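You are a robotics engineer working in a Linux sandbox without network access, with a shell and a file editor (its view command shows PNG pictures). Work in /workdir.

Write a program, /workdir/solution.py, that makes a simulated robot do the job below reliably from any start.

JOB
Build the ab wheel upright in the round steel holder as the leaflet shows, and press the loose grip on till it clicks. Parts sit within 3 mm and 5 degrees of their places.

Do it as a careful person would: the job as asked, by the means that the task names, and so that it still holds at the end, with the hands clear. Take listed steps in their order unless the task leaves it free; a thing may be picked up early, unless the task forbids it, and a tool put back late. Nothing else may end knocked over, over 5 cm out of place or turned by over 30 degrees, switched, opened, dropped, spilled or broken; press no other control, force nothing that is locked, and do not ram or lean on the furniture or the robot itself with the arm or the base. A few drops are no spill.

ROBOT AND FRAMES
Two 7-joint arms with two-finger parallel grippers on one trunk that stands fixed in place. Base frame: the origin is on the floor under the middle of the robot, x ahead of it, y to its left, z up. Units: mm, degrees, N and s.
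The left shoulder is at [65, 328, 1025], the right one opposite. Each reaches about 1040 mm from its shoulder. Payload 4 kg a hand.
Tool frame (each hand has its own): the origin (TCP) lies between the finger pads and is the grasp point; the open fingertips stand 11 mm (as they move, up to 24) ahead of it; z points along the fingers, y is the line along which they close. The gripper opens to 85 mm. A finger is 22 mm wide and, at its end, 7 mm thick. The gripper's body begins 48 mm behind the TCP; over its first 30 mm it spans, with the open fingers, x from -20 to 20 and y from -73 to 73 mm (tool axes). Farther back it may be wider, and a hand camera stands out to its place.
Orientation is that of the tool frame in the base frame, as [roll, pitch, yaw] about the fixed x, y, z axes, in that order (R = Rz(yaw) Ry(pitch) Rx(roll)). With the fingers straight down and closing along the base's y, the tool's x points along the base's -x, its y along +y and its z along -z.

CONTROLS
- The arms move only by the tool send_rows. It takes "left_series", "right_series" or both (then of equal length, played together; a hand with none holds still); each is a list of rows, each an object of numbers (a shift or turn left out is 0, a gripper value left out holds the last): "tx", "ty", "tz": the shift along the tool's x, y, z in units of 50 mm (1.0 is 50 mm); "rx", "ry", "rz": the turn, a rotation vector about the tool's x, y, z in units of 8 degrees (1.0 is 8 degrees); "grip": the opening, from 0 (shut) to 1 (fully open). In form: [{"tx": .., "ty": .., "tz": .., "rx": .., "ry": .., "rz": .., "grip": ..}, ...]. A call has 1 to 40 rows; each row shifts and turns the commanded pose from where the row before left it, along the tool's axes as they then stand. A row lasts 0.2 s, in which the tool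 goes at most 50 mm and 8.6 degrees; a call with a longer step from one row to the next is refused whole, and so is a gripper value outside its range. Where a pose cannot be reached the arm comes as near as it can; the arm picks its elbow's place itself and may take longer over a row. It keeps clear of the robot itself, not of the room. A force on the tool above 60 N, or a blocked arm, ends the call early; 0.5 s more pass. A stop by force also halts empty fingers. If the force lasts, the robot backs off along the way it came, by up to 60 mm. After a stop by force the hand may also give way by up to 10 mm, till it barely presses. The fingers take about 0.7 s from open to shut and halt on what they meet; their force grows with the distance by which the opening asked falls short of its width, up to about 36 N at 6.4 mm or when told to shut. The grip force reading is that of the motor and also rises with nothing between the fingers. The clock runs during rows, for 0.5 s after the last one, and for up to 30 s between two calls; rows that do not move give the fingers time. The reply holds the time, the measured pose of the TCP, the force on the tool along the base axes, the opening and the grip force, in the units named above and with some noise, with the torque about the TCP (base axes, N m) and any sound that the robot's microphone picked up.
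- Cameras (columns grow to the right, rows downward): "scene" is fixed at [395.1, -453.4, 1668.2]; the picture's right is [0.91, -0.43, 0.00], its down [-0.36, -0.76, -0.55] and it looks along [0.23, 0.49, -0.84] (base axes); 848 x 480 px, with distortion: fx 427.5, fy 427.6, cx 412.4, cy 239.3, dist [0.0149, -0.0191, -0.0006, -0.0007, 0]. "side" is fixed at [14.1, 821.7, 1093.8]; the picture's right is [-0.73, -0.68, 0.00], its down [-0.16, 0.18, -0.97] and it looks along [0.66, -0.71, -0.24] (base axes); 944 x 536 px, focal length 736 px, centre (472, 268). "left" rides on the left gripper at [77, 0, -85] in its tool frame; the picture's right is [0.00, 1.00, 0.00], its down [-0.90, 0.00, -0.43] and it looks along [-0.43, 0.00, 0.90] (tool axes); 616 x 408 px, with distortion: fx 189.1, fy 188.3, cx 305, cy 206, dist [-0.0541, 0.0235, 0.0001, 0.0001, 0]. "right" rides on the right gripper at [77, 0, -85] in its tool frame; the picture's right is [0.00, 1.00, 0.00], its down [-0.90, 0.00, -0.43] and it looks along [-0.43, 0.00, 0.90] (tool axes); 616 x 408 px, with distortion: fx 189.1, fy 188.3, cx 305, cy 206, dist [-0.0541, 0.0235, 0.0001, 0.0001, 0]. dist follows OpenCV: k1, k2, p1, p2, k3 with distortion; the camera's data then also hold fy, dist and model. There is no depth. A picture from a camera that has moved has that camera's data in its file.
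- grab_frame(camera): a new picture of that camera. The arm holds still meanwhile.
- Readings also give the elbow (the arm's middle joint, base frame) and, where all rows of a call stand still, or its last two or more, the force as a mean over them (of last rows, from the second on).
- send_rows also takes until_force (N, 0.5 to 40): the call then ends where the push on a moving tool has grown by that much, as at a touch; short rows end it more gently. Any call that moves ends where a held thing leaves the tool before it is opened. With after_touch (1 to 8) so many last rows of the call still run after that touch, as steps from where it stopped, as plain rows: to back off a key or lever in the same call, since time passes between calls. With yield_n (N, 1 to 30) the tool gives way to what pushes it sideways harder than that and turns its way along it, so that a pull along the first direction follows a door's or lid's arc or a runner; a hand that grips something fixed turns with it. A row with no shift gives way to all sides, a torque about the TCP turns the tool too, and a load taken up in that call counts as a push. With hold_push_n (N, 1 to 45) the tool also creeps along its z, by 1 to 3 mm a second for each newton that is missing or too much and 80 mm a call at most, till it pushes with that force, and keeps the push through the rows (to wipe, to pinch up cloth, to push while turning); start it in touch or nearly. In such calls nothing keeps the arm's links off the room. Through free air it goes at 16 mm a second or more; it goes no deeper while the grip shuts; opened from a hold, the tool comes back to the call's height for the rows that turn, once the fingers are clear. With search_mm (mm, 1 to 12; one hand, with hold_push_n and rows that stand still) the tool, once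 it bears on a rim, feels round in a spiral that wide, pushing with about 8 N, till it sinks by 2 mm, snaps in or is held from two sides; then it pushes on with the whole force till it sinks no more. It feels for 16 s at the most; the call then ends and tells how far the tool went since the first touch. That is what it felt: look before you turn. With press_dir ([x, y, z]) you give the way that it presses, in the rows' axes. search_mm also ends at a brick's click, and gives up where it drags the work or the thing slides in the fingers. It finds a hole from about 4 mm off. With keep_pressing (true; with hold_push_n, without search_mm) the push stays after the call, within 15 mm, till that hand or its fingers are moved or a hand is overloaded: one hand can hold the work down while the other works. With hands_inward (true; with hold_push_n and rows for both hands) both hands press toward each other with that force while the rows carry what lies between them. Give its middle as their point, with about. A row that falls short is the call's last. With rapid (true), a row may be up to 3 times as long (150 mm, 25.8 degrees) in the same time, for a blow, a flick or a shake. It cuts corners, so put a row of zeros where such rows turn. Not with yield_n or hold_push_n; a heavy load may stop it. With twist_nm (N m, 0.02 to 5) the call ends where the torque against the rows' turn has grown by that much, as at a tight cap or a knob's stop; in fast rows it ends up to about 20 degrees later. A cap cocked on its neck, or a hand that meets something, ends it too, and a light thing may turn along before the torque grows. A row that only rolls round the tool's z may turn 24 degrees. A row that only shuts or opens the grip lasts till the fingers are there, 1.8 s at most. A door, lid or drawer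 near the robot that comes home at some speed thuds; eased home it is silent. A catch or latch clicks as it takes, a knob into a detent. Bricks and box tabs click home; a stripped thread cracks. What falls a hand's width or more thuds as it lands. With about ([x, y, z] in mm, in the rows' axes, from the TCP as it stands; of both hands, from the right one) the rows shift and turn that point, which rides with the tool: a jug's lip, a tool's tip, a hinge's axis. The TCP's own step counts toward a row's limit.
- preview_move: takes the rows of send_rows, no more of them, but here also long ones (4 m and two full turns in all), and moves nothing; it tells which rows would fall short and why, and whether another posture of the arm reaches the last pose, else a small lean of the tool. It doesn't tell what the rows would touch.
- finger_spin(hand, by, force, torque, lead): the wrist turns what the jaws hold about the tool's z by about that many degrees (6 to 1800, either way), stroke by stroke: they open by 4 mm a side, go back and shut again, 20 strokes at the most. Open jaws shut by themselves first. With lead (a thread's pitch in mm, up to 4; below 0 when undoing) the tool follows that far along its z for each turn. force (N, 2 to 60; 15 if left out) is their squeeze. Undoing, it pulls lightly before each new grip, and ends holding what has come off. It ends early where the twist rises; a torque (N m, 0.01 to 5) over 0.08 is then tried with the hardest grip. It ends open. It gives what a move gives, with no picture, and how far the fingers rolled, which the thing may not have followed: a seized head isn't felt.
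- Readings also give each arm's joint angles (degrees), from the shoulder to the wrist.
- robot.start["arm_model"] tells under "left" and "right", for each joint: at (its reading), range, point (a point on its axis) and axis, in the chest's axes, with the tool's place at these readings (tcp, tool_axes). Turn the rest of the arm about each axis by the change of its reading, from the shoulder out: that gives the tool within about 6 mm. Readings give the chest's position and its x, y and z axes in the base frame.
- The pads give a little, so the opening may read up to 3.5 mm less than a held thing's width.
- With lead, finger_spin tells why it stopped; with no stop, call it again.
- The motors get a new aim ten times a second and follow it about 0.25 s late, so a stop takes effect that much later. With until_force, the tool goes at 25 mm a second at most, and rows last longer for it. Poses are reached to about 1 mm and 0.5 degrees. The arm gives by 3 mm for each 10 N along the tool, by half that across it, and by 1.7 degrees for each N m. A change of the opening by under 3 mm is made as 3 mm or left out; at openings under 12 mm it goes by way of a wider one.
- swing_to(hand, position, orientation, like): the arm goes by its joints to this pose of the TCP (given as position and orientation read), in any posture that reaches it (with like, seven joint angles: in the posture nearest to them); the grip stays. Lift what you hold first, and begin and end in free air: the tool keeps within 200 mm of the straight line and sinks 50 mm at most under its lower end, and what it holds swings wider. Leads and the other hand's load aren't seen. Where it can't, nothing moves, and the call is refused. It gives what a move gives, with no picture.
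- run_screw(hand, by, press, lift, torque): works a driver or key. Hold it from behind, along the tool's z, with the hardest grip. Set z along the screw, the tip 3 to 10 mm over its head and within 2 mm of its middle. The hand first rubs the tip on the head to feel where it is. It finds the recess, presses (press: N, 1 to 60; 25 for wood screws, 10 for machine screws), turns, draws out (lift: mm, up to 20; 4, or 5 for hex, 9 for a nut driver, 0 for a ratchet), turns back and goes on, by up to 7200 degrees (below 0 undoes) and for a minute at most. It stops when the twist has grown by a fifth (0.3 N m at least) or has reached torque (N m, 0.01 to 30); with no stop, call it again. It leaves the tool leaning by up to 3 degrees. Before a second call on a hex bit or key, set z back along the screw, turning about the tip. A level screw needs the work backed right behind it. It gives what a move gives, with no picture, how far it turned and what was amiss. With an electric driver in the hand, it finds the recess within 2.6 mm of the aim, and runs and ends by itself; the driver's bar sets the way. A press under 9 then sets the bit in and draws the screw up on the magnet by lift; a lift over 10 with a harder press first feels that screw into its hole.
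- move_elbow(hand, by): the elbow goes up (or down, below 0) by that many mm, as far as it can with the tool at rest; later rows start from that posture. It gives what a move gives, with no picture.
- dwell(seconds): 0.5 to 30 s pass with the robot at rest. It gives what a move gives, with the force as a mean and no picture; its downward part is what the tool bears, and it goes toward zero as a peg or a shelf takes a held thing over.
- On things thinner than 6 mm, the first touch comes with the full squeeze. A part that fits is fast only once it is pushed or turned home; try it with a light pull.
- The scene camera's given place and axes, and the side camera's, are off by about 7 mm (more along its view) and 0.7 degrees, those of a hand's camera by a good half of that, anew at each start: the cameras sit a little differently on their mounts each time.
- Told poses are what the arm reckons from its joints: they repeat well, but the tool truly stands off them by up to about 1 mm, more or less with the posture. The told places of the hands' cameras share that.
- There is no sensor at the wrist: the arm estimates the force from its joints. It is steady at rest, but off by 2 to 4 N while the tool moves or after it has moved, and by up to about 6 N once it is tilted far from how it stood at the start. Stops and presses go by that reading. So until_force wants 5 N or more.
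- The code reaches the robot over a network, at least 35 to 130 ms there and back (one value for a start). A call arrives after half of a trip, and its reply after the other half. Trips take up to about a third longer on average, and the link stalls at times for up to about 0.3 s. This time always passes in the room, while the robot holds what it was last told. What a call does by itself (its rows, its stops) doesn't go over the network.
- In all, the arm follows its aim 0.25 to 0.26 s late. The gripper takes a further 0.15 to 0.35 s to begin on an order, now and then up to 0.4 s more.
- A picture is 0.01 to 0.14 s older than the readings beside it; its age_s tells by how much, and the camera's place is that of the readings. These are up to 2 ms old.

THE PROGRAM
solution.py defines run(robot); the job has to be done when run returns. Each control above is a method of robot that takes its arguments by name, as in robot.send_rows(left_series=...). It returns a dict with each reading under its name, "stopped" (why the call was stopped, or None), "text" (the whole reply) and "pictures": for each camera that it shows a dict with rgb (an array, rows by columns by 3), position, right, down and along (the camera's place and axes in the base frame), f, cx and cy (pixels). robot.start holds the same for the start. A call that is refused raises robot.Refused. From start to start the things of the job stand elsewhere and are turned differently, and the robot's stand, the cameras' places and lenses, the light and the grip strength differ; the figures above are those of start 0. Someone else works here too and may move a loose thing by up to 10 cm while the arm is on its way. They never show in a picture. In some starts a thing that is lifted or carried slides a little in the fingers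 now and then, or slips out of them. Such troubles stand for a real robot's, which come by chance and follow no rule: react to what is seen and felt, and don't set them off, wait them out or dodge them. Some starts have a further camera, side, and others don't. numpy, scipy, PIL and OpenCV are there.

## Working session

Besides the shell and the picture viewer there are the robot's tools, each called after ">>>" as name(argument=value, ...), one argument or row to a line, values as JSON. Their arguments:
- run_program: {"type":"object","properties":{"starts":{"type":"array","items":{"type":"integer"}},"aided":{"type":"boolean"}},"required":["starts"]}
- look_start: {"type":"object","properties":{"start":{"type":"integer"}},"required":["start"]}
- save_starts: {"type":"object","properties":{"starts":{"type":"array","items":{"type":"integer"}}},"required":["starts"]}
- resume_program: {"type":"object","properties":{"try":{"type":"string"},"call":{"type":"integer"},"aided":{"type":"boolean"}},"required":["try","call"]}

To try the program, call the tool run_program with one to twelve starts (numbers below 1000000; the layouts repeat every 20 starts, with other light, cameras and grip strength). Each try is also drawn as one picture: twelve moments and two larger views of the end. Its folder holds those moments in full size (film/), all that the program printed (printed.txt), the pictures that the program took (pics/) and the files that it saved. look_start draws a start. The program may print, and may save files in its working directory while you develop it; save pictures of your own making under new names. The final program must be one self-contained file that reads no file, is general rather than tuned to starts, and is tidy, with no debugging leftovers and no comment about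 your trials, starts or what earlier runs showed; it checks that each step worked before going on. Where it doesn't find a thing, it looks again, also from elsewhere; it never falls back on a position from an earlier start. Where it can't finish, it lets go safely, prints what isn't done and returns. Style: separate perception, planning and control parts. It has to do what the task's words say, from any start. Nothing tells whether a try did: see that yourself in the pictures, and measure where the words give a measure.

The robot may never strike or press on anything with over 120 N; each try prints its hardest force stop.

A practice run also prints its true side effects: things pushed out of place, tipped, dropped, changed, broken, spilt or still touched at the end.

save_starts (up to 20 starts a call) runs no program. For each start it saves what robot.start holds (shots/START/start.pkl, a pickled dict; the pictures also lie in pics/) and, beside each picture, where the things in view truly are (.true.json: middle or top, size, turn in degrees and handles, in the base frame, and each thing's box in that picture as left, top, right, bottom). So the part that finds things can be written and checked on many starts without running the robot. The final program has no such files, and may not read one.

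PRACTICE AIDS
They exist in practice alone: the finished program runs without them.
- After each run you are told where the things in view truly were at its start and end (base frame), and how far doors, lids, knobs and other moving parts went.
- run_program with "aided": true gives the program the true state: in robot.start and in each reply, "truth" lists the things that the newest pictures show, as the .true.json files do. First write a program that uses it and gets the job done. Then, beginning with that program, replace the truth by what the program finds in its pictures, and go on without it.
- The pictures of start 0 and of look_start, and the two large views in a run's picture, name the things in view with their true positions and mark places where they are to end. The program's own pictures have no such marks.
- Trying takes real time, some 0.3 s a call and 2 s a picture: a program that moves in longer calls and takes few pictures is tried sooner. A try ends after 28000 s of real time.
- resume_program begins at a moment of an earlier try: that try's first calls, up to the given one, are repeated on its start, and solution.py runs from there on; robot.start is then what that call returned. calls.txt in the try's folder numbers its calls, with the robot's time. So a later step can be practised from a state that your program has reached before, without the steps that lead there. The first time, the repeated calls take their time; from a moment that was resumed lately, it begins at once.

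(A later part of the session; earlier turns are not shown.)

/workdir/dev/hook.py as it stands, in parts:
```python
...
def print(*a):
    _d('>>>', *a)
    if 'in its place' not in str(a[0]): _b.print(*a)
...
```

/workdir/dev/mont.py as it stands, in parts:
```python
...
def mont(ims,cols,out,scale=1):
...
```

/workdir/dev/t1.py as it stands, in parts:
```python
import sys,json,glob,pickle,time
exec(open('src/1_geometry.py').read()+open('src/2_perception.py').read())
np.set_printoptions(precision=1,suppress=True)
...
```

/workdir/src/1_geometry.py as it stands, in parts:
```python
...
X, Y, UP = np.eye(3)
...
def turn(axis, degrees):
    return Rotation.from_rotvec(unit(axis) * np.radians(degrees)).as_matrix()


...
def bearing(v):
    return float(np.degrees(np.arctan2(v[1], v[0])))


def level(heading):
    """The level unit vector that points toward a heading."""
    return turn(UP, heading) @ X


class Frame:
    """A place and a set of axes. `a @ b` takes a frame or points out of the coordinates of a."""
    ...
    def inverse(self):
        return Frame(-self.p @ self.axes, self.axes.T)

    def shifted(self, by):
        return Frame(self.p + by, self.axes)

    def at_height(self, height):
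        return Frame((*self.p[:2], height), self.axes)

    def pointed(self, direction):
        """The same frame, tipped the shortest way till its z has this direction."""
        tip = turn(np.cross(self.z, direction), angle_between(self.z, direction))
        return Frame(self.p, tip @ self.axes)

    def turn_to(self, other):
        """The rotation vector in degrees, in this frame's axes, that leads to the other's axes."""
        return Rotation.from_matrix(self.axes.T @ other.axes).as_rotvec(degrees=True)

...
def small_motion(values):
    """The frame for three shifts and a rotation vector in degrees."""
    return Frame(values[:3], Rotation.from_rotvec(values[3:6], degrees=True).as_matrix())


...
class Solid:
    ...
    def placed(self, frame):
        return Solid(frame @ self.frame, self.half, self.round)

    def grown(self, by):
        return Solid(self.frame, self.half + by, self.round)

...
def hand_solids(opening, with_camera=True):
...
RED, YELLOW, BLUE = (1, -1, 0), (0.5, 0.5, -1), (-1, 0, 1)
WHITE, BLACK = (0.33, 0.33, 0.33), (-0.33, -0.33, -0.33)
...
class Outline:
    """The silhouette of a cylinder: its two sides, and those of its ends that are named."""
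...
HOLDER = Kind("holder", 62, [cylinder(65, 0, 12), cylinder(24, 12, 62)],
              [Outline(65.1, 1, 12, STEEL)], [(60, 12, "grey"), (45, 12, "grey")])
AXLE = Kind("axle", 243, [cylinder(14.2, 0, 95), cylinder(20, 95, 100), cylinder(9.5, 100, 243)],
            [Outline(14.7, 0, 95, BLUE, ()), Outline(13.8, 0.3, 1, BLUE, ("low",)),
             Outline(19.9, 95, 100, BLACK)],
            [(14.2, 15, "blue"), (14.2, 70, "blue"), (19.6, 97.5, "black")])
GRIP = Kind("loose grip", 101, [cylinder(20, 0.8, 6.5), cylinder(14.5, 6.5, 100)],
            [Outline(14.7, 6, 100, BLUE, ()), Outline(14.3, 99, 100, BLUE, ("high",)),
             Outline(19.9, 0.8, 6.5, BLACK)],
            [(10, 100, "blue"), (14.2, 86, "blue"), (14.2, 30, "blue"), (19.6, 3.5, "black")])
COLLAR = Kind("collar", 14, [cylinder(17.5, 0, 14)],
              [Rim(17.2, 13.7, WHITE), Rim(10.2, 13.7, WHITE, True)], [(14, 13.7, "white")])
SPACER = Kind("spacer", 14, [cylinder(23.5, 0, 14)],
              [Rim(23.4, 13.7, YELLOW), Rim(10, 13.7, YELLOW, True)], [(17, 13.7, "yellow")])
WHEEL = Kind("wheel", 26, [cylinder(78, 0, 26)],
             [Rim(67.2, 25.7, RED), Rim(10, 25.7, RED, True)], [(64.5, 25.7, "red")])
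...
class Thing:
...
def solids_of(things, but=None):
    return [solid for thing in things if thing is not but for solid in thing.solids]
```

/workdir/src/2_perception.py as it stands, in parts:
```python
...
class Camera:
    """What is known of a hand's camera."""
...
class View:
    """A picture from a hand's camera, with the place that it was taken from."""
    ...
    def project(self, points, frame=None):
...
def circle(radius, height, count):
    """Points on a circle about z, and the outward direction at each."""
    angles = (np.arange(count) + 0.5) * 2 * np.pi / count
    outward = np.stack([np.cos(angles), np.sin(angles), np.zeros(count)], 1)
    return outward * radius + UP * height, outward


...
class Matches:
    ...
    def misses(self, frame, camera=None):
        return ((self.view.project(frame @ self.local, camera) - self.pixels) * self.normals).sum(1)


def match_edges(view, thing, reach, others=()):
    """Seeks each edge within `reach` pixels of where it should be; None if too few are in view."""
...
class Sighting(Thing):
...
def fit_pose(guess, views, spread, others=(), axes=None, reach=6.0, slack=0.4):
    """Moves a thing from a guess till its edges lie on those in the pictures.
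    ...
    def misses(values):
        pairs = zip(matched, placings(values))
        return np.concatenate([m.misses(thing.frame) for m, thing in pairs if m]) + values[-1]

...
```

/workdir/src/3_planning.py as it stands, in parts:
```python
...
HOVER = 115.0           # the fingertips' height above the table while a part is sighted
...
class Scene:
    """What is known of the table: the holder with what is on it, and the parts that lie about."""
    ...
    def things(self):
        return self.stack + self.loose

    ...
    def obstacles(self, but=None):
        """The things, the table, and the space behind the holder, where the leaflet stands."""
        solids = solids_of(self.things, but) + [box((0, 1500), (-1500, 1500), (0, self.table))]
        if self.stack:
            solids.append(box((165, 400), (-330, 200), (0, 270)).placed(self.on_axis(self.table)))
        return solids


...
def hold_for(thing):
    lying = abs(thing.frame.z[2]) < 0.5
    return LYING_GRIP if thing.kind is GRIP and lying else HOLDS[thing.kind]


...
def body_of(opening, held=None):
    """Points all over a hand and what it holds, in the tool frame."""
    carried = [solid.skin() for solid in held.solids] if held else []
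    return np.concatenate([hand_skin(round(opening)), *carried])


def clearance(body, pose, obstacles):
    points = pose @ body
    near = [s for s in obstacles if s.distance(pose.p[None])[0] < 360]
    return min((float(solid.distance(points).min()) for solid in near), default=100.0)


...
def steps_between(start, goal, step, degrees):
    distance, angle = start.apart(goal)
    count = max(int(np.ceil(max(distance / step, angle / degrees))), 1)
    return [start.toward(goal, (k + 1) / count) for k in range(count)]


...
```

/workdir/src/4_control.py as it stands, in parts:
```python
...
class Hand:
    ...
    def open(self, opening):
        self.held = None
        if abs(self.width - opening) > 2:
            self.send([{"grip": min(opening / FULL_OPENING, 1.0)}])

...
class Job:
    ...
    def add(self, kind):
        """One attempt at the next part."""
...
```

```bash
cd /workdir; grep -v "^        \(holder\|wheel\|axle\|loose\|spacer\|collar\)" runs/009_start18/debug.txt | cut -c1-200 | head -60; echo; grep -v "^        \(holder\|wheel\|axle\|loose\|spacer\|collar\)" runs/009_start10/debug.txt | cut -c1-200 | head -12; tail -1 runs/009_start*/debug.txt | cut -c1-200
```

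```text
  [19 #2] survey l 2 views
  [61 #12] survey l 2 views
  [61 #12] prepare l table=759.3 [ 5.4  1.3 -0.3] [0.12, 0.38, 0.4] b=0.33 [ 3.2  5.7 -8.3] [-0.4, -0.29, -0.13] b=0.43
        fit (10, 10, 1.5) holder [ 614.  -114.   790.4] tilt=0.1 sup=0.96 err=[ 0.   1.  -0.6] tilt=0 shift [-0.1 -0.4  1.1] 
        fit (10, 10, 1.5) holder [ 614.9 -112.3  789. ] tilt=0.2 sup=1.00 err=[ 0.9  2.7 -2. ] tilt=0 shift [ 0.9  1.7 -0.3] 
  [72 #14] sight_stack l 2 holder [ 614.  -114.   789.3] tilt=0.2 sup=1.00 err=[ 0.   1.  -1.7] tilt=0 dis=[ 0.9  1.7 -0. ]
  [77 #15] resight l moved=4.8 axle [658.8 167.7 786.9] tilt=90.1 sup=0.99 err=[ 0.8  2.7 -2.1] tilt=90
        fit (4, 4, 1) axle [658.1 164.4 790.5] tilt=90.0 sup=0.92 err=[ 0.1 -0.6  1.5] tilt=90 shift [-0.6 -3.3  3.6] 
  [85 #16] take l tcp=[658.3 163.5 798.4] hd=-97 w=18.7 F=[0.0, -0.8, 0.5] foot=[673.4 288.3 787.1]
        fit (10, 10, 1.5) holder [ 613.9 -114.   788.9] tilt=0.3 sup=1.00 err=[-0.1  1.  -2.1] tilt=0 shift [-0.1 -0.  -0.4] 
        held axle [ 613.1 -110.5  949.4] tilt=0.2 sup=0.89 err=[ 1.1  1.5 -1.6] tilt=0 shift [-0.4  2.9  1.2] turn=0.5
  [91 #18] sight_load l foot-axis=[-1.2  3.1  7.6]
  [92 #18] bring_over_axis l tcp=[ 610.1 -106.4  951.1] hd=-65 w=18.7 F=[-1.4, 4.4, -0.3] foot=[ 614.3 -114.3  826.5]
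  [95 #18] thread l tcp=[ 610.8 -106.5  929.7] hd=-65 w=18.7 F=[-0.3, 2.3, 1.0] foot=[ 615.  -114.5  805.1]
  [97 #18] lower l tcp=[ 610.3 -106.9  896.5] hd=-65 w=18.7 F=[-1.0, 2.9, 4.0] foot=[ 614.6 -115.   771.9]
        fit (10, 10, 1.5) holder [ 614.8 -114.5  789.5] tilt=0.2 sup=1.00 err=[ 0.8  0.5 -1.5] tilt=0 shift [ 0.8 -0.5  0.2] 
        fit (10, 10, 1.5) holder [ 614.5 -112.8  788.9] tilt=0.3 sup=0.99 err=[ 0.5  2.2 -2.1] tilt=0 shift [-0.4  1.7 -0.5] 
  [105 #20] sight_stack l 2 holder [ 614.8 -114.5  789.3] tilt=0.2 sup=1.00 err=[ 0.8  0.5 -1.7] tilt=0 dis=[-0.4  1.7 -0. ]
        fit (0.7, 0.7, 6) axle [ 615.  -115.3  893.6] tilt=0.3 sup=0.84 err=[ 1.  -0.3 -1.4] tilt=0 shift [ 0.2 -0.7 -1.2] 
  [105 #20] seated l True
>>> axle: in its place
  [110 #21] resight l moved=0.8 collar [583.8 272.6 770.7] tilt=0.0 sup=1.00 err=[-0.2  1.6 -0.3] tilt=0
        fit (4, 4, 1) collar [583.7 271.9 769.8] tilt=0.1 sup=0.99 err=[-0.3  0.9 -1.2] tilt=0 shift [-0.  -0.7 -0.8] 
  [118 #22] take l tcp=[580.4 282.7 789.6] hd=-70 w=35.6 F=[-0.6, 0.9, 1.7] foot=[583.8 272.6 763.7]
        fit (10, 10, 1.5) holder [ 615.  -114.3  788.7] tilt=0.3 sup=1.00 err=[ 1.   0.7 -2.3] tilt=0 shift [ 0.1  0.2 -0.6] 
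        held collar [ 616.1 -115.2 1028.4] tilt=1.5 sup=0.76 err=[ 1.1  0.8 -1.6] tilt=0 shift [ 0.6 -0.9 -1.5] turn=1.6
  [125 #24] sight_load l foot-axis=[ 1.2 -0.4  5.1]
  [127 #24] bring_over_axis l tcp=[ 609.7 -103.3 1049.9] hd=-65 w=34.3 F=[0.3, 1.2, 1.7] foot=[ 614.6 -114.5 1022.8]
  [129 #24] thread l tcp=[ 609.9 -102.9 1029.3] hd=-65 w=34.3 F=[-0.3, 1.8, 1.2] foot=[ 614.8 -114.  1002.2]
  [136 #24] lower l tcp=[ 608.9 -104.   902.3] hd=-65 w=34.3 F=[0.8, 1.7, 2.0] foot=[ 613.8 -115.1  875.2]
        fit (10, 10, 1.5) holder [ 614.7 -114.3  789.7] tilt=0.2 sup=1.00 err=[ 0.7  0.7 -1.3] tilt=0 shift [-0.2  0.2  0.3] 
        fit (10, 10, 1.5) holder [ 614.5 -112.4  788.9] tilt=0.3 sup=0.99 err=[ 0.5  2.6 -2.1] tilt=0 shift [-0.2  1.9 -0.5] 
  [143 #26] sight_stack l 2 holder [ 614.7 -114.3  789.3] tilt=0.2 sup=1.00 err=[ 0.7  0.7 -1.7] tilt=0 dis=[-0.2  1.9 -0. ]
        fit (0.7, 0.7, 6) collar [ 614.8 -114.4  877.6] tilt=0.1 sup=0.84 err=[ 0.8  0.6 -4.4] tilt=0 shift [ 0.2  0.  -3.7] 
  [143 #26] seated l False
  [181 #34] survey l 8 views
        fit (10, 10, 1.5) holder [ 613.6 -114.1  789.2] tilt=0.1 sup=1.00 err=[-0.4  0.9 -1.8] tilt=0 shift [-1.   0.2 -0.2] 
        fit (10, 10, 1.5) holder [ 614.6 -116.1  788.8] tilt=0.2 sup=0.99 err=[ 0.6 -1.1 -2.2] tilt=0 shift [ 1.  -2.  -0.5] 
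  [198 #36] sight_stack r 2 holder [ 613.6 -114.1  789.3] tilt=0.2 sup=1.00 err=[-0.4  0.9 -1.7] tilt=0 dis=[ 1. -2. -0.]
  [203 #37] resight r moved=0.9 collar [ 569.  -452.1  770.6] tilt=0.0 sup=1.00 err=[ 1.  -0.1 -0.4] tilt=0
        fit (4, 4, 1) collar [ 569.5 -452.2  770.4] tilt=0.0 sup=0.87 err=[ 1.5 -0.2 -0.6] tilt=0 shift [ 0.4 -0.1 -0.2] 
  [212 #38] take r tcp=[ 567.1 -462.2  789.7] hd=80 w=35.6 F=[0.7, -1.6, -0.2] foot=[ 569.  -452.1  763.6]
        fit (10, 10, 1.5) holder [ 613.8 -113.9  788.8] tilt=0.1 sup=0.99 err=[-0.2  1.1 -2.2] tilt=0 shift [ 0.2  0.2 -0.6] 
        held collar [ 613.1 -112.8 1028.2] tilt=0.5 sup=0.85 err=[ 1.1  0.2 -1.8] tilt=0 shift [ 0.7  0.5 -1. ] turn=0.5
  [218 #40] sight_load r foot-axis=[-0.4  1.3  5. ]
  [220 #40] bring_over_axis r tcp=[ 608.8 -124.3 1049.6] hd=65 w=35.6 F=[-1.0, -1.2, -2.4] foot=[ 613.8 -114.5 1022.6]
  [222 #40] thread r tcp=[ 608.4 -123.9 1029.2] hd=65 w=35.6 F=[-0.9, -2.4, 0.0] foot=[ 613.4 -114.1 1002.2]
      t=229.5 right [608.6, -123.7, 914.8] F=[1.1, -1.2, 0.4] w=35.6 stop=stopped in row 32 (right hand): the force on the tool changed by as much as was asked; the commanded pose now  heard=None
  [230 #40] lower r tcp=[ 608.6 -123.7  914.8] hd=65 w=35.6 F=[1.1, -1.2, 0.4] foot=[ 613.6 -113.9  887.8]
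        fit (10, 10, 1.5) holder [ 613.7 -113.9  789.2] tilt=0.2 sup=0.97 err=[-0.3  1.1 -1.8] tilt=0 shift [ 0.1  0.2 -0.1] 
        fit (10, 10, 1.5) holder [ 614.5 -115.6  788.9] tilt=0.1 sup=0.99 err=[ 0.5 -0.6 -2.1] tilt=0 shift [ 0.8 -1.7 -0.4] 
  [236 #42] sight_stack r 2 holder [ 613.7 -113.9  789.3] tilt=0.2 sup=1.00 err=[-0.3  1.1 -1.7] tilt=0 dis=[ 0.8 -1.7 -0. ]
        fit (0.7, 0.7, 6) collar [ 613.8 -114.3  891.6] tilt=0.1 sup=0.81 err=[ 0.8  0.7 -4.4] tilt=0 shift [ 0.2 -0.3 10.3] 
  [236 #42] seated r False
  [270 #50] survey r 8 views
>>> collar: it is not to be seen
  [283 #50] free_hand r tcp=[ 311.7 -200.4 1186.9] hd=-0 w=84.7 F=[-1.1, -1.4, 1.4]
        fit (10, 10, 1.5) holder [ 613.8 -114.2  789.2] tilt=0.2 sup=0.97 err=[-0.2  0.8 -1.8] tilt=0 shift [ 0.1 -0.3 -0.1] 
        fit (10, 10, 1.5) holder [ 615.1 -115.9  788.8] tilt=0.2 sup=1.00 err=[ 1.1 -0.9 -2.2] tilt=0 shift [ 1.3 -1.8 -0.5] 
  [289 #52] sight_stack r 2 holder [ 613.8 -114.2  789.3] tilt=0.2 sup=1.00 err=[-0.2  0.8 -1.7] tilt=0 dis=[ 1.3 -1.8 -0. ]

  [19 #2] survey l 2 views
  [60 #12] survey l 2 views
  [60 #12] prepare l table=759.7 [ 1.4 -2.7  0.6] [-0.05, -0.01, 0.24] b=0.25 [-5.6 -2.8  1.7] [0.25, 0.28, 0.11] b=0.24
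        fit (10, 10, 1.5) holder [423.7 -34.4 792. ] tilt=0.0 sup=1.00 err=[-0.3  0.6  1. ] tilt=0 shift [-1.1 -0.5  1.1] 
        fit (10, 10, 1.5) holder [424.3 -35.6 791.1] tilt=0.1 sup=1.00 err=[ 0.3 -0.6  0.1] tilt=0 shift [ 0.6 -1.2  0.2] 
  [73 #14] sight_stack l 2 holder [423.7 -34.4 790.9] tilt=0.0 sup=1.00 err=[-0.3  0.6 -0.1] tilt=0 dis=[ 0.6 -1.2  0. ]
>>> axle: the arm finds no way there
  [79 #14] free_hand l tcp=[424.8  97.3 933.5] hd=-90 w=50.0 F=[1.9, 0.2, -2.6]
        fit (10, 10, 1.5) holder [424.3 -34.8 791.4] tilt=0.0 sup=1.00 err=[0.3 0.2 0.4] tilt=0 shift [ 0.5 -0.5  0.4] 
        fit (10, 10, 1.5) holder [424.  -35.2 791.1] tilt=0.0 sup=1.00 err=[ 0.  -0.2  0.1] tilt=0 shift [-0.3 -0.4  0.2] 
  [84 #16] sight_stack l 2 holder [424.3 -34.8 790.9] tilt=0.0 sup=1.00 err=[ 0.3  0.2 -0.1] tilt=0 dis=[-0.3 -0.4  0. ]
        fit (0.7, 0.7, 6) axle [424.4 -34.5 904.2] tilt=0.1 sup=0.00 err=[-132.6 -270.5  115.2] tilt=90 shift [0.1 0.4 9. ] tail: option used in invalid context -- 1
```

```bash
cd /workdir; cat dev/t7.py; cat dev/t5.py | head -50; cat dev/mont.py
```

```text
# fit foam sizes with true places
from util import *
MO=pickle.load(open('/workdir/v/mounts.pkl','rb'))
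D={AXLE:[],GRIP:[]}
for run in sys.argv[1:]:
    L=load(run)
    for i,e in enumerate(L):
        cam=e['cam']; mo=MO[(run,cam)]; T=tool_of(e['r'],cam); v=view_of(e)
        v.frame=Frame(T@CAMERA_PLACE,v.told.axes)@small_motion(mo)
        TT=true_things(e)
        for t in e['truth']:
            if t['name']=='ab wheel axle' and t['tilt']==90 and t['centre'][2]<795:
                ax=level(t['yaw']-90); TT.append(Thing(AXLE,Frame(np.array(t['centre'])+UP*0.3-121.5*ax).pointed(ax)))
        for t in TT:
            if t.kind not in D or np.linalg.norm(t.middle-v.frame.p)>380: continue
            oth=solids_of(TT,t); s=fit_pose(t,[v],(1,1,1,.3,.3,.3),oth,reach=3)
            m=match_edges(v,s,2.5,oth)
            if m and s.support>0.5:
                m.contrast*=m.contrast>10
                D[t.kind].append((t,m,mo[6]))
for k,items in D.items():
    foam,fl=k.edges[0],k.edges[-1]
    def groups(m):
        rad=np.hypot(m.local[:,0],m.local[:,1]); z=m.local[:,2]
        end=(z<3) if k is AXLE else (z>98)
        return rad,np.where(rad>18,np.where(z>(fl.low+fl.high)/2,3,2),np.where(end,1,0))
    def res(x):
        r=[]
        for j,(t,m,b) in enumerate(items):
            rad,g=groups(m)
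            loc=m.local*np.stack([1+x[2*g]/rad,1+x[2*g]/rad,np.ones(len(rad))],1)+UP*x[2*g+1][:,None]
            r.append(np.sqrt(m.trust)*(((m.view.project(t.frame.shifted(x[8+3*j:11+3*j])@loc)-m.pixels)*m.normals).sum(1)+b))
        return np.concatenate(r+[x[:8]/2,x[8:]/0.6])
    x=least_squares(res,np.zeros(8+3*len(items)),loss='soft_l1',max_nfev=20).x
    print(k.name,len(items),'side',x[0].round(2),'end',x[2:4],'flange low',x[4:6],'high',x[6:8],x[8:].reshape(-1,3).std(0))
from util import *
def gather(L,cam,kinds=(HOLDER,WHEEL,COLLAR,SPACER),maxd=520):
  out=[]
  for i,e in enumerate(L):
    if e['cam']!=cam or e['held'] or not e['truth']: continue
    T=tool_of(e['r'],cam); v=view_of(e,Frame(*L[-1]['mount'][cam]))
    TT=true_things(e); M=[]
    for t in TT:
        if t.kind not in kinds or np.linalg.norm(t.middle-v.frame.p)>maxd or (t.frame.p[2]>800): continue
        oth=solids_of(TT,but=t)
        s=fit_pose(t,[v],(5,5,3,.1,.1,.1),oth)
        if s.support>0.85:
            m=match_edges(v,s,1.5,oth)
            if m:
                m.contrast*=np.abs(m.misses(s.frame))<1.2
                M.append((t,m))
    if M: out.append((i,T,v,M))
  return out
if __name__=='__main__':
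 for run in sys.argv[1:]:
  L=load(run)
  for cam in ('left','right'):
    G=gather(L,cam)
    for var in ('told','tool'):
        bases=[v.told if var=='told' else Frame(T@CAMERA_PLACE,v.told.axes) for i,T,v,M in G]
        n=len(G)
        def res(x):
            r=[]
            for k,(b,(i,T,v,M)) in enumerate(zip(bases,G)):
                C=(b@small_motion(x)).shifted(x[12+3*k:15+3*k])
                for t,m in M:
                    rad=np.hypot(m.local[:,0],m.local[:,1])
                    dr={WHEEL:x[7],HOLDER:x[8],COLLAR:x[9],SPACER:x[10]}[t.kind]*(rad>12)+x[11]*(rad<12)
                    loc=m.local*np.stack([1+dr/rad,1+dr/rad,np.ones(len(rad))],1)
                    r.append(np.sqrt(m.trust)*(((m.view.project(t.frame@loc,C)-m.pixels)*m.normals).sum(1)+x[6]))
            return np.concatenate(r+[x[12:]/0.7,x[6:12]/0.5])
        x=least_squares(res,np.zeros(12+3*n),max_nfev=15).x
        w=x[12:].reshape(-1,3)
        print(run,cam,var,n,'mount',x[:6],'bias',x[6].round(2),'dr W H C S in',x[7:12],'wobble rms',w.std(0),'mean',w.mean(0))
    m=Frame(*L[-1]['mount'][cam]); print('    used',m.p,Frame().turn_to(m))
import sys,numpy as np
from PIL import Image
def mont(ims,cols,out,scale=1):
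    ims=[np.asarray(i) for i in ims]
    h=max(i.shape[0] for i in ims); w=max(i.shape[1] for i in ims)
    rows=-(-len(ims)//cols); M=np.zeros((rows*h,cols*w,3),np.uint8)
    for k,i in enumerate(ims):
        M[k//cols*h:k//cols*h+i.shape[0],k%cols*w:k%cols*w+i.shape[1]]=i[...,:3]
    im=Image.fromarray(M)
    if scale!=1: im=im.resize((int(M.shape[1]*scale),int(M.shape[0]*scale)),Image.LANCZOS)
    im.save(out)
if __name__=='__main__':
    mont([Image.open(f).convert('RGB') for f in sys.argv[4:]],int(sys.argv[2]),sys.argv[1],float(sys.argv[3]))
```

```bash
cd /workdir; cat > dev/util.py <<'EOF'
import sys,json,glob,pickle,time
sys.path.insert(0,'/workdir/dev')
from mont import mont
exec(''.join(open(f).read() for f in sorted(glob.glob('/workdir/src/[1-4]_*.py'))))
np.set_printoptions(precision=2,suppress=True,linewidth=200)
NAMES={'spoked wheel':WHEEL,'steel axle holder':HOLDER,'ab wheel axle':AXLE,'loose foam grip':GRIP,'spacer':SPACER,'collar':COLLAR}
KINDS={k.name:k for k in NAMES.values()}
def tool_of(r,h): return Frame(r[h+'_position'],Rotation.from_euler('xyz',r[h+'_orientation'],degrees=True).as_matrix())
def load(run):
    """run like '009_start18' or '008'"""
    g=glob.glob(f'/workdir/runs/{run}/log.pkl') or glob.glob(f'/workdir/runs/{run}_*/log.pkl')
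    L=pickle.load(open(g[0],'rb'))
    for e in L:
        if 'png' in e: e['pic']['rgb']=cv2.imdecode(np.frombuffer(e['png'],np.uint8),1)
    return L
def view_of(e,camera=None):
    r=e['r']; h=e['cam']
    way=[x.placed(tool_of(r,g)).grown(1.5) for g in ('left','right') for x in hand_solids(r[g+'_width'],g!=h)]
    v=View(e['pic'],camera or camera_of(e),tool_of(r,h),way); v.rgb=e['pic']['rgb']; return v
def camera_of(e,cam=None):
    m=e['mount'][cam or e['cam']]
    place=m[2] if len(m)>2 and m[2] is not None else tool_of(e['r'],cam or e['cam']).inverse()@e['pic']['position']
    return Camera(place,Frame(m[0],m[1]),m[3] if len(m)>2 else 0.3)
def crop(v,things,half=60,zoom=5,at=None,others=(),reach=2.0,draw=True):
    c=v.project((things[0].middle if at is None else np.array(at,float))[None])[0]
    M=np.float32([[zoom,0,(half-c[0])*zoom],[0,zoom,(half-c[1])*zoom]])
    rgb=getattr(v,'rgb',None)
    if rgb is None: rgb=np.clip(v.image,0,255).astype(np.uint8)
    im=cv2.warpAffine(np.ascontiguousarray(rgb[...,:3]),M,(2*half*zoom,)*2,flags=cv2.INTER_CUBIC)
    for t in things if draw else []:
        m=match_edges(v,t,reach,others)
        if m is None: continue
        for p,q,k in zip(v.project(t.frame@m.local),m.pixels,m.contrast):
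            cv2.circle(im,tuple(np.round((M@[*p,1])*16).astype(int)),20,(0,255,0),-1,cv2.LINE_AA,4)
            cv2.circle(im,tuple(np.round((M@[*q,1])*16).astype(int)),16,(255,0,255) if k>8 else (255,255,0),-1,cv2.LINE_AA,4)
    return im
def things_of(e,key): return [Thing(KINDS[n],Frame(p,a)) for n,p,a in e[key]]
def true_things(e,lying=False):
    out=[]
    for t in e['truth'] or []:
        k=NAMES.get(t['name'])
        if k and t['tilt']<3: out.append(Thing(k,Frame(np.array(t['centre'])-UP*k.height/2).at_height(t['foot_top_z'][0])))
        elif lying and k is AXLE and t['tilt']==90 and t['centre'][2]<795:
            ax=level(t['yaw']-90); out.append(Thing(AXLE,Frame(np.array(t['centre'])-121.5*ax).pointed(ax)))
    return out
EOF
cat > dev/a1.py <<'EOF'
from util import *
L=load('009_start18')
ims=[]
for i in (24,25,40,41):
    e=L[i]; v=view_of(e); st=things_of(e,'stack'); c=st[-1]
    TT=true_things(e); tc=[t for t in TT if t.kind is COLLAR and t.frame.p[2]>800]
    tc=max(tc,key=lambda t:t.frame.p[2])
    ims.append(crop(v,[tc],30,7,draw=False)); ims.append(crop(v,[tc],30,7,others=solids_of(st[:2])))
mont(ims,4,'/workdir/v/a1.png')
print(L[24]['truth'][0])
EOF
python3 dev/a1.py
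```

```text
{'name': 'steel axle holder', 'centre': [614.0, -115.0, 791.0], 'size': [132.0, 132.0, 62.0], 'yaw': 100.0, 'tilt': 0, 'foot_top_z': [760.0, 822.0]}
```

View /workdir/v/a1.png

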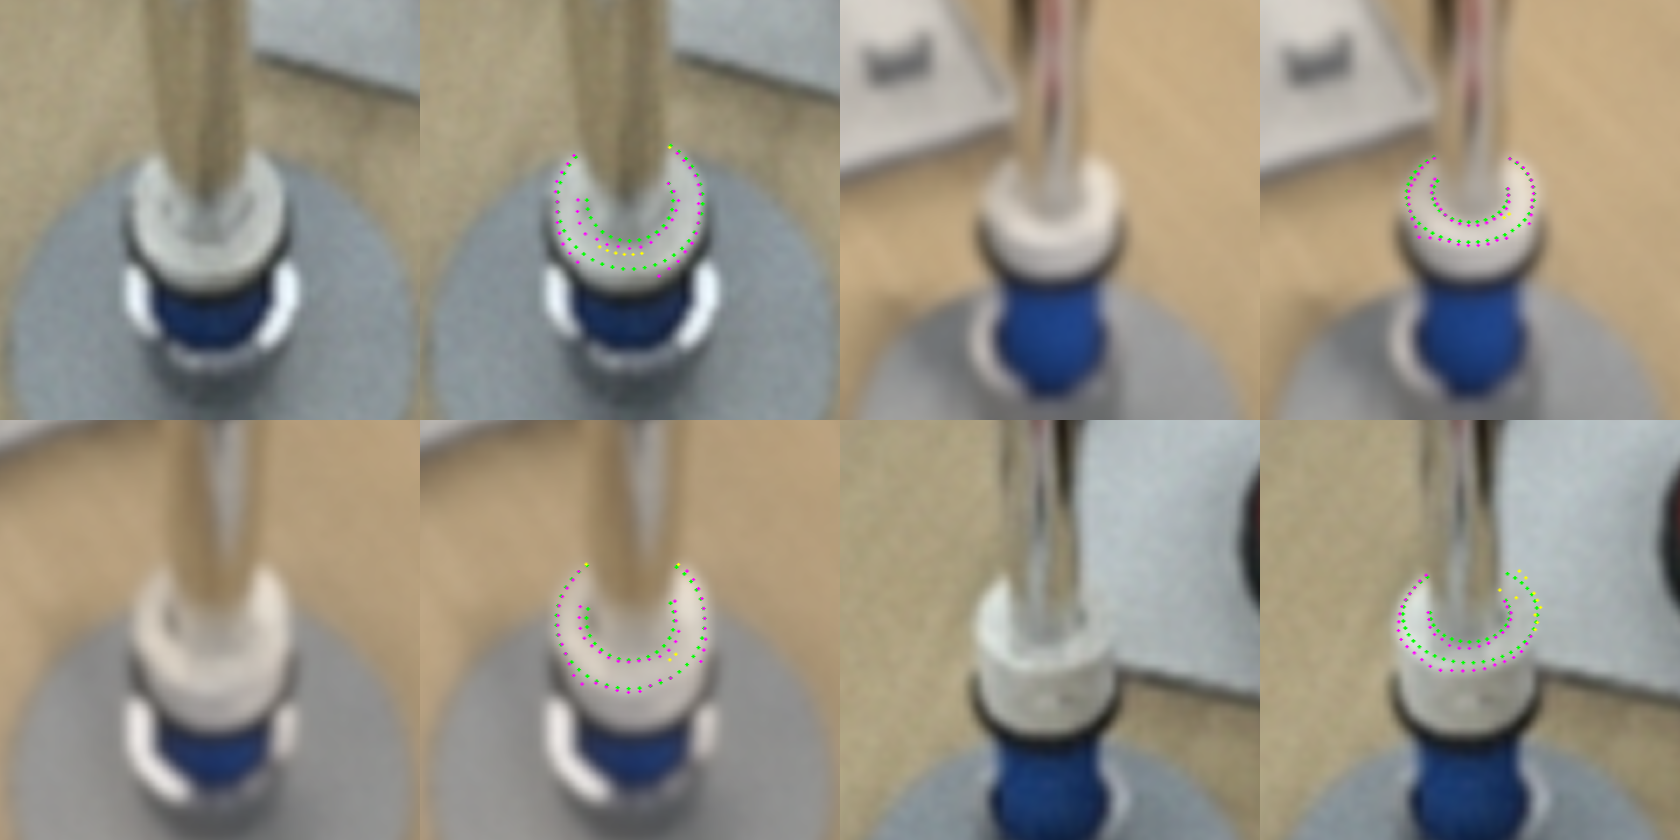

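```bash
cd /workdir; for f in runs/009_start*/debug.txt runs/008*/debug.txt; do tail -n1 $f | cut -c1-200; done; ls -la --time-style=full-iso runs/009_start*/debug.txt runs/008*/debug.txt runs/007*/debug.txt; cat dev/t6.py; ls v | head -80
```

```text
real 522 {'swing_to': (2, 24), 'preview_move': (56, 72), 'send_rows': (84, 272), 'grab_frame': (54, 98)}
real 649 {'swing_to': (2, 26), 'preview_move': (70, 85), 'send_rows': (117, 360), 'grab_frame': (68, 118)}
real 1036 {'swing_to': (2, 21), 'preview_move': (99, 158), 'send_rows': (137, 488), 'grab_frame': (100, 153)}
real 634 {'swing_to': (2, 26), 'preview_move': (70, 73), 'send_rows': (120, 355), 'grab_frame': (68, 124)}
real 1422 {'swing_to': (3, 23), 'preview_move': (164, 206), 'send_rows': (230, 734), 'grab_frame': (150, 223)}
real 554 {'swing_to': (2, 24), 'preview_move': (58, 83), 'send_rows': (86, 275), 'grab_frame': (56, 105)}
-rw-r--r-- 1 agent agent 13514 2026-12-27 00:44:35.340752090 +0000 runs/009_start10/debug.txt
-rw-r--r-- 1 agent agent 15191 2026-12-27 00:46:43.526340566 +0000 runs/009_start11/debug.txt
-rw-r--r-- 1 agent agent 14116 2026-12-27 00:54:26.712080971 +0000 runs/009_start18/debug.txt
-rw-r--r-- 1 agent agent 15124 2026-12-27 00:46:29.640862399 +0000 runs/009_start2/debug.txt
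-rw-r--r-- 1 agent agent 28438 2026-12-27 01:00:54.697723027 +0000 runs/009_start3/debug.txt
-rw-r--r-- 1 agent agent 13568 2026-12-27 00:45:08.260400558 +0000 runs/009_start5/debug.txt
# fit edge sizes (radius and height of each rim) with the true places, over several runs
from util import *
from t5 import gather
import scipy.sparse as sp
KEYS=[(WHEEL,1),(WHEEL,0),(HOLDER,1),(HOLDER,2),(COLLAR,1),(COLLAR,0),(SPACER,1),(SPACER,0)]
sets=[]
for run in sys.argv[1:]:
    L=load(run)
    for cam in ('left','right'): sets.append((run,cam,gather(L,cam),Frame(*L[-1]['mount'][cam])))
nv=sum(len(s[2]) for s in sets); ns=len(sets); N0=2*len(KEYS)
def block(x,si,k,view):
    i,T,v,M=view
    mo=x[N0+7*si:N0+7*si+7]; w=x[N0+7*ns+3*k:N0+7*ns+3*k+3]
    C=(Frame(T@CAMERA_PLACE,v.told.axes)@small_motion(mo)).shifted(w); r=[]
    for t,m in M:
        rad=np.hypot(m.local[:,0],m.local[:,1]); grp=(rad>12)*1
        if t.kind is HOLDER: grp=np.where(m.local[:,2]>6,1,2)
        idx=np.array([KEYS.index((t.kind,g)) for g in grp])
        loc=m.local*np.stack([1+x[2*idx]/rad,1+x[2*idx]/rad,np.ones(len(rad))],1)+UP*x[2*idx+1][:,None]
        r.append(np.sqrt(m.trust)*(((m.view.project(t.frame@loc,C)-m.pixels)*m.normals).sum(1)+mo[6]))
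    return np.concatenate(r)
V=[(si,view) for si,s in enumerate(sets) for view in s[2]]
x=np.zeros(N0+7*ns+3*nv)
sig=np.r_[np.tile([2,2],len(KEYS)),np.tile([6,6,6,1,1,1,0.3],ns),np.full(3*nv,0.6)]
for it in range(3):
    H=np.diag(sig**-2.); g=x/sig**2
    for k,(si,view) in enumerate(V):
        cols=list(range(N0))+list(range(N0+7*si,N0+7*si+7))+list(range(N0+7*ns+3*k,N0+7*ns+3*k+3))
        r=block(x,si,k,view); J=[]
        for c in cols:
            y=x.copy(); y[c]+=0.01; J.append((block(y,si,k,view)-r)/0.01)
        J=np.array(J).T; H[np.ix_(cols,cols)]+=J.T@J; g[cols]+=J.T@r
    x=x-np.linalg.solve(H,g)
for j,(k,g) in enumerate(KEYS): print(k.name,g,'dr,dz',x[2*j:2*j+2])
for si,s in enumerate(sets):
    v=s[2][0][2]; T=s[2][0][1]
    print(s[0],s[1],len(s[2]),'true',x[N0+7*si:N0+7*si+7],'used-true',np.r_[s[3].p,Frame().turn_to(s[3])]-x[N0+7*si:N0+7*si+6])
print('wobble',x[N0+7*ns:].reshape(-1,3).std(0))
pickle.dump({(s[0],s[1]):x[N0+7*si:N0+7*si+7] for si,s in enumerate(sets)},open('/workdir/v/mounts.pkl','wb'))
a.png
a1.png
leaf18.png
leaf9.png
m.png
mounts.pkl
scene0.png
scene12.png
scene16.png
scene4.png
scene8.png
sides.pngtail: cannot open 'runs/008*/debug.txt' for reading: No such file or directory
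ls: cannot access 'runs/008*/debug.txt': No such file or directory
ls: cannot access 'runs/007*/debug.txt': No such file or directory
```

```bash
cd /workdir; cat > dev/t5.py <<'EOF'
# mounts from the true places, then foam and flange sizes
from util import *
def gather(L,cam,kinds,maxd=520,maxn=14):
  out=[]; seen=set()
  for i,e in enumerate(L):
    if e['cam']!=cam or not e['truth']: continue
    T=tool_of(e['r'],cam); key=tuple(np.round(T.p/20))+(len(e['stack']),)
    if key in seen: continue
    seen.add(key)
    v=view_of(e,camera_of(L[-1],cam))
    TT=true_things(e,True); M=[]
    for t in TT:
        if t.kind not in kinds or np.linalg.norm(t.middle-v.frame.p)>maxd: continue
        if t.frame.p[2]>800 or e['held']: continue
        oth=solids_of(TT,but=t)
        s=fit_pose(t,[v],(5,5,3,.3,.3,.5),oth)
        if s.support>(0.85 if t.kind not in (AXLE,GRIP) else 0.6):
            m=match_edges(v,s,2.0,oth)
            if m:
                m.contrast*=np.abs(m.misses(s.frame))<1.8
                M.append((t,m))
    if M: out.append((i,T,v,M))
  return out
def groups(t,m):
    rad=np.hypot(m.local[:,0],m.local[:,1]); z=m.local[:,2]; k=t.kind
    if k in (AXLE,GRIP):
        fl=k.edges[-1]; end=(z<3) if k is AXLE else (z>98)
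        g=np.where(rad>18,np.where(z>(fl.low+fl.high)/2,3,2),np.where(end,1,0))
        return rad,g+(0 if k is AXLE else 4)
    return rad,np.full(len(rad),8)
NM=['axle side','axle end','axle fl low','axle fl high','grip side','grip end','grip fl low','grip fl high','other']
sets=[]
for run in sys.argv[1:]:
    L=load(run)
    for cam in ('left','right'): sets.append((run,cam,gather(L,cam,(HOLDER,WHEEL,COLLAR,SPACER,AXLE,GRIP)),camera_of(L[-1],cam)))
V=[(si,view) for si,s in enumerate(sets) for view in s[2]]
nv=len(V); ns=len(sets); N0=18
OBJ={}
def oid(si,t): return OBJ.setdefault((sets[si][0],t.kind.name,tuple(np.round(t.middle))),len(OBJ))
for si,view in V:
    for t,m in view[3]: oid(si,t)
no=len(OBJ); NO=N0+7*ns+3*nv
def block(x,si,k,view):
    i,T,v,M=view
    mo=x[N0+7*si:N0+7*si+7]; w=x[N0+7*ns+3*k:N0+7*ns+3*k+3]
    C=(v.told@small_motion(mo)).shifted(w); r=[]
    for t,m in M:
        rad,g=groups(t,m); o=x[NO+4*oid(si,t):NO+4*oid(si,t)+4]
        loc=m.local*np.stack([1+x[2*g]/rad,1+x[2*g]/rad,np.ones(len(rad))],1)+UP*x[2*g+1][:,None]
        piv=Frame(t.middle); F=piv@small_motion([*o[:3],0,0,o[3]])@piv.inverse()@t.frame
        r.append(np.sqrt(m.trust)*(((m.view.project(F@loc,C)-m.pixels)*m.normals).sum(1)+mo[6]+v.camera.bloom*0))
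    return np.concatenate(r)
x=np.zeros(NO+4*no)
sig=np.r_[np.tile([2,2],8),[1e-3,1e-3],np.tile([6,6,6,1,1,1,0.3],ns),np.full(3*nv,0.6),np.tile([.3,.3,.3,.3],no)]
for it in range(3):
    H=np.diag(sig**-2.); g=x/sig**2
    for k,(si,view) in enumerate(V):
        cols=list(range(16))+list(range(N0+7*si,N0+7*si+7))+list(range(N0+7*ns+3*k,N0+7*ns+3*k+3))+[NO+4*oid(si,t)+c for t,m in view[3] for c in range(4)]
        r=block(x,si,k,view); J=[]
        for c in cols:
            y=x.copy(); y[c]+=0.01; J.append((block(y,si,k,view)-r)/0.01)
        J=np.array(J).T; w=1/(1+(r/1.0)**2) if it else np.ones(len(r)); H[np.ix_(cols,cols)]+=(J.T*w)@J; g[cols]+=J.T@(w*r)
    x=x-np.linalg.solve(H,g)
for j in range(8): print(NM[j],'dr,dz',x[2*j:2*j+2])
for si,s in enumerate(sets):
    c=s[3]
    print(s[0],s[1],len(s[2]),'bloom',round(c.bloom,2),round(x[N0+7*si+6],2),'used-true',np.r_[c.mount.p,Frame().turn_to(c.mount)]-x[N0+7*si:N0+7*si+6])
print('wobble',x[N0+7*ns:NO].reshape(-1,3).std(0))
pickle.dump({(s[0],s[1]):x[N0+7*si:N0+7*si+7] for si,s in enumerate(sets)},open('/workdir/v/mounts.pkl','wb'))
EOF
time python3 dev/t5.py 009_start{2,3,5,10,11,18}
```

```text
axle side dr,dz [0.01 0.07]
axle end dr,dz [-0.25  0.18]
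axle fl low dr,dz [0.44 0.39]
axle fl high dr,dz [ 0.59 -0.17]
grip side dr,dz [0.09 1.2 ]
grip end dr,dz [-0.47 -0.08]
grip fl low dr,dz [0.3  0.54]
grip fl high dr,dz [ 0.37 -1.05]
009_start2 left 14 bloom 0.28 -0.03 used-true [-0.34  0.33 -0.13  0.03  0.08 -0.04]
009_start2 right 9 bloom 0.21 -0.02 used-true [ 0.45  0.59 -0.27  0.01 -0.11  0.03]
009_start3 left 21 bloom 0.22 0.02 used-true [ 0.44  0.27 -0.18 -0.01 -0.04 -0.08]
009_start3 right 19 bloom 0.41 -0.12 used-true [ 0.63  0.68 -0.3   0.06 -0.04  0.04]
009_start5 left 10 bloom 0.29 -0.06 used-true [-0.47 -0.08 -0.13 -0.04 -0.   -0.03]
009_start5 right 9 bloom 0.32 -0.06 used-true [ 0.76  0.26 -0.09  0.05 -0.09 -0.02]
009_start10 left 9 bloom 0.25 -0.06 used-true [-0.42  0.06 -0.19 -0.01 -0.05  0.06]
009_start10 right 9 bloom 0.24 -0.01 used-true [ 0.46  0.55 -0.1   0.07 -0.05  0.05]
009_start11 left 14 bloom 0.29 -0.06 used-true [ 0.02  0.69  0.21  0.04 -0.02 -0.07]
009_start11 right 8 bloom 0.35 -0.09 used-true [ 1.32  0.67  0.23  0.06 -0.15  0.01]
009_start18 left 19 bloom 0.33 -0.03 used-true [-0.58  0.5   0.41  0.04  0.02 -0.01]
009_start18 right 18 bloom 0.43 -0.17 used-true [ 0.49  0.82  0.27  0.11 -0.07 -0.02]
wobble [0.43 0.48 0.38]
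real	0m25.755s
user	0m33.712s
sys	0m0.919s
```

```bash
cd /workdir; python3 - <<'EOF'
import re
p='src/1_geometry.py'; s=open(p).read()
s=s.replace('''Outline(13.8, 0.3, 1, BLUE, ("low",)),
             Outline(19.9, 95, 100, BLACK)],''','''Outline(13.6, 0.4, 1, BLUE, ("low",)),
             Outline(20.4, 95.3, 99.8, BLACK)],''')
s=s.replace('''Outline(14.3, 99, 100, BLUE, ("high",)),
             Outline(19.9, 0.8, 6.5, BLACK)],''','''Outline(13.8, 99, 100, BLUE, ("high",)),
             Outline(20.3, 1.2, 5.6, BLACK)],''')
open(p,'w').write(s)
EOF
cat > dev/a2.py <<'EOF'
from util import *
for run in ('009_start5','009_start10','009_start11'):
    L=load(run); e=L[13]
    sc=Scene(); sc.table=e['table']; sc.stack=things_of(e,'stack'); sc.loose=things_of(e,'loose')
    part=[t for t in sc.loose if t.kind is AXLE][0]
    for dz in (0,3.5):
        part.frame=part.frame.shifted(UP*dz)
        hold=hold_for(part); body=body_of(hold.opening); down=-UP@part.frame.axes
        for a in (0,-20,20):
            g=part.frame@Frame(axes=turn(UP,bearing(down)+a))@hold.tool
            other=[s.placed(tool_of(e['r'],'right')) for s in hand_solids(85)]
            hover=g.shifted(UP*(sc.table+HOVER-(g@body)[:,2].min()))
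            print(run,dz,a,g.p,[(t.kind.name,round(min(clearance(body,p,t.solids) for p in steps_between(hover,g,15,6)),1)) for t in sc.things if t is not part and clearance(body,g,t.solids)<20],'rest',[round(clearance(body,g,[s]),1) for s in sc.obstacles()[-2:]],'other',round(clearance(body,g,other)),round(clearance(body,hover,other)))
EOF
python3 dev/a2.py
```

```text
009_start5 0 0 [566.48 267.81 796.82] [('wheel', 16.4)] rest [12.6, -11.7] other 100 100
009_start5 0 -20 [570.33 267.64 796.14] [] rest [4.2, -65.7] other 100 100
009_start5 0 20 [562.63 267.97 796.14] [('wheel', -1.7)] rest [4.2, -6.5] other 100 100
009_start5 3.5 0 [566.48 267.81 800.32] [('wheel', 19.8)] rest [16.1, -11.7] other 100 100
009_start5 3.5 -20 [570.33 267.64 799.64] [] rest [7.7, -65.7] other 100 100
009_start5 3.5 20 [562.63 267.97 799.64] [('wheel', 1.8)] rest [7.7, -6.5] other 100 100
009_start10 0 0 [558.38 232.86 797.16] [('wheel', 16.2)] rest [12.8, -19.1] other 100 100
009_start10 0 -20 [562.23 232.93 796.48] [] rest [4.4, -69.6] other 100 100
009_start10 0 20 [554.52 232.79 796.48] [('wheel', -1.9)] rest [4.4, 19.6] other 100 100
009_start10 3.5 0 [558.38 232.86 800.66] [('wheel', 19.1)] rest [16.3, -19.1] other 100 100
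009_start10 3.5 -20 [562.23 232.93 799.98] [] rest [7.9, -69.6] other 100 100
009_start10 3.5 20 [554.52 232.79 799.98] [('wheel', 1.6)] rest [7.9, 19.6] other 100 100
009_start11 0 0 [501.52 230.01 796.75] [('wheel', 16.5)] rest [12.8, 43.6] other 100 100
009_start11 0 -20 [505.38 230.   796.07] [('wheel', 19.4)] rest [4.4, -18.6] other 100 100
009_start11 0 20 [497.67 230.02 796.07] [('wheel', -1.7)] rest [4.4, 72.4] other 100 100
009_start11 3.5 0 [501.52 230.01 800.25] [('wheel', 18.5)] rest [16.3, 43.6] other 100 100
009_start11 3.5 -20 [505.38 230.   799.57] [] rest [7.9, -18.6] other 100 100
009_start11 3.5 20 [497.67 230.02 799.57] [('wheel', 1.8)] rest [7.9, 72.4] other 100 100
```

```bash
cd /workdir; ls shots/0 shots/0/pics | head -30; python3 - <<'EOF'
import json,glob,numpy as np
for s in range(20):
    T={}
    for f in glob.glob(f'shots/{s}/pics/*.true.json')+glob.glob(f'shots/{s}/*.true.json'):
        d=json.load(open(f)); d=d if isinstance(d,list) else d.get('things',d)
        for t in d: T[(t['name'],tuple(t.get('centre',t.get('top',[0]))))]=t
    if s==0:
        for t in T.values(): print({k:v for k,v in t.items() if k!='box'})
    h=[t for t in T.values() if 'holder' in t['name']][0]['centre']
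    print(s,h,[(t['name'],(np.array(t['centre'])-h).astype(int).tolist(),t['size'],t['yaw']) for t in T.values() if 'leaf' in t['name']], [(t['name'][:6],t['centre'][:2],t['yaw']) for t in T.values() if 'tray' in t['name']])
EOF
```

```text
shots/0:
pics
start.pkl

shots/0/pics:
000_left.json
000_left.png
000_left.true.json
000_right.json
000_right.png
000_right.true.json
000_scene.json
000_scene.png
000_scene.true.json
000_side.json
000_side.png
000_side.true.json
{'name': 'steel axle holder', 'centre': [584.0, 102.0, 791.0], 'size': [132.0, 132.0, 62.0], 'yaw': -100.0, 'tilt': 0, 'foot_top_z': [760.0, 822.0]}
{'name': 'ab wheel axle', 'centre': [652.0, 384.0, 789.0], 'size': [42.0, 42.0, 243.0], 'yaw': 0.0, 'tilt': 90, 'foot_top_z': [768.0, 811.0]}
{'name': 'collar', 'centre': [565.0, 481.0, 771.0], 'size': [36.0, 34.0, 14.0], 'yaw': -90.0, 'tilt': 0, 'foot_top_z': [764.0, 778.0]}
{'name': 'spoked wheel', 'centre': [527.0, 345.0, 777.0], 'size': [156.0, 156.0, 26.0], 'yaw': -90.0, 'tilt': 0, 'foot_top_z': [764.0, 790.0]}
{'name': 'spacer', 'centre': [485.0, 479.0, 771.0], 'size': [48.0, 46.0, 14.0], 'yaw': -90.0, 'tilt': 0, 'foot_top_z': [764.0, 778.0]}
{'name': 'spoked wheel', 'centre': [533.0, -116.0, 777.0], 'size': [156.0, 156.0, 26.0], 'yaw': -90.0, 'tilt': 0, 'foot_top_z': [764.0, 790.0]}
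{'name': 'collar', 'centre': [571.0, -253.0, 771.0], 'size': [36.0, 34.0, 14.0], 'yaw': -90.0, 'tilt': 0, 'foot_top_z': [764.0, 778.0]}
{'name': 'loose foam grip', 'centre': [491.0, -253.0, 814.0], 'size': [42.0, 40.0, 101.0], 'yaw': -90.0, 'tilt': 0, 'foot_top_z': [764.0, 865.0]}
{'name': 'left ab wheel parts tray', 'centre': [565.0, 385.0, 774.0], 'size': [280.0, 250.0, 28.0], 'yaw': -90.0, 'tilt': 0, 'foot_top_z': [760.0, 788.0]}
{'name': 'right ab wheel parts tray', 'centre': [571.0, -161.0, 772.0], 'size': [280.0, 250.0, 24.0], 'yaw': -90.0, 'tilt': 0, 'foot_top_z': [760.0, 784.0]}
0 [584.0, 102.0, 791.0] [] [('left a', [565.0, 385.0], -90.0), ('right ', [571.0, -161.0], -90.0)]
1 [585.0, 54.0, 791.0] [] [('left a', [615.0, 335.0], -90.0), ('right ', [615.0, -215.0], -90.0)]
2 [657.0, -13.0, 791.0] [] [('right ', [613.0, -324.0], -99.0), ('left a', [615.0, 235.0], -90.0)]
3 [466.0, -90.0, 791.0] [('ab wheel leaflet', [325, -76, 102], [420.0, 193.0, 265.0], -99.0)] [('left a', [465.0, 184.0], -92.0), ('right ', [465.0, -366.0], -93.0)]
4 [502.0, 25.0, 791.0] [('ab wheel leaflet', [350, -93, 102], [420.0, 193.0, 265.0], -91.0)] [('left a', [515.0, 335.0], -90.0), ('right ', [518.0, -214.0], -93.0)]
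5 [433.0, 30.0, 791.0] [('ab wheel leaflet', [359, -151, 102], [420.0, 193.0, 265.0], -101.0)] [('left a', [478.0, 275.0], -92.0), ('right ', [464.0, -272.0], -93.0)]
6 [453.0, -40.0, 791.0] [] [('left a', [469.0, 234.0], -91.0), ('right ', [470.0, -324.0], -94.0)]
7 [463.0, -19.0, 791.0] [('ab wheel leaflet', [296, -74, 102], [420.0, 193.0, 265.0], -85.0)] [('left a', [474.0, 229.0], -93.0), ('right ', [459.0, -322.0], -94.0)]
8 [652.0, -63.0, 791.0] [] [('right ', [610.0, -320.0], -89.0), ('left a', [615.0, 235.0], -90.0)]
9 [599.0, 58.0, 791.0] [] [('left a', [565.0, 335.0], -90.0), ('right ', [565.0, -215.0], -90.0)]
10 [424.0, -35.0, 791.0] [] [('left a', [470.0, 235.0], -89.0), ('right ', [470.0, -314.0], -78.0)]
11 [447.0, -34.0, 791.0] [('ab wheel leaflet', [285, -108, 102], [420.0, 193.0, 265.0], -110.0)] [('left a', [415.0, 235.0], -90.0), ('right ', [414.0, -312.0], -92.0)]
12 [611.0, -90.0, 791.0] [] [('right ', [610.0, -363.0], -93.0), ('left a', [620.0, 182.0], -96.0)]
13 [551.0, 81.0, 791.0] [] [('left a', [565.0, 335.0], -90.0), ('right ', [565.0, -215.0], -90.0)]
14 [517.0, 9.0, 791.0] [('ab wheel leaflet', [271, -92, 102], [420.0, 193.0, 265.0], -99.0)] [('right ', [460.0, -261.0], -87.0), ('left a', [465.0, 285.0], -90.0)]
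15 [549.0, 29.0, 791.0] [('ab wheel leaflet', [275, -96, 102], [420.0, 193.0, 265.0], -84.0)] [('left a', [515.0, 285.0], -90.0), ('right ', [509.0, -266.0], -89.0)]
16 [463.0, -7.0, 791.0] [('ab wheel leaflet', [360, -52, 102], [420.0, 193.0, 265.0], -109.0)] [('left a', [465.0, 285.0], -90.0), ('right ', [465.0, -272.0], -93.0)]
17 [484.0, -40.0, 791.0] [] [('left a', [515.0, 235.0], -90.0), ('right ', [519.0, -310.0], -85.0)]
18 [614.0, -115.0, 791.0] [] [('left a', [573.0, 176.0], -97.0), ('right ', [563.0, -360.0], -87.0)]
19 [523.0, 29.0, 791.0] [('ab wheel leaflet', [290, -31, 102], [420.0, 193.0, 265.0], -80.0)] [('right ', [512.0, -221.0], -93.0), ('left a', [517.0, 328.0], -91.0)]
```

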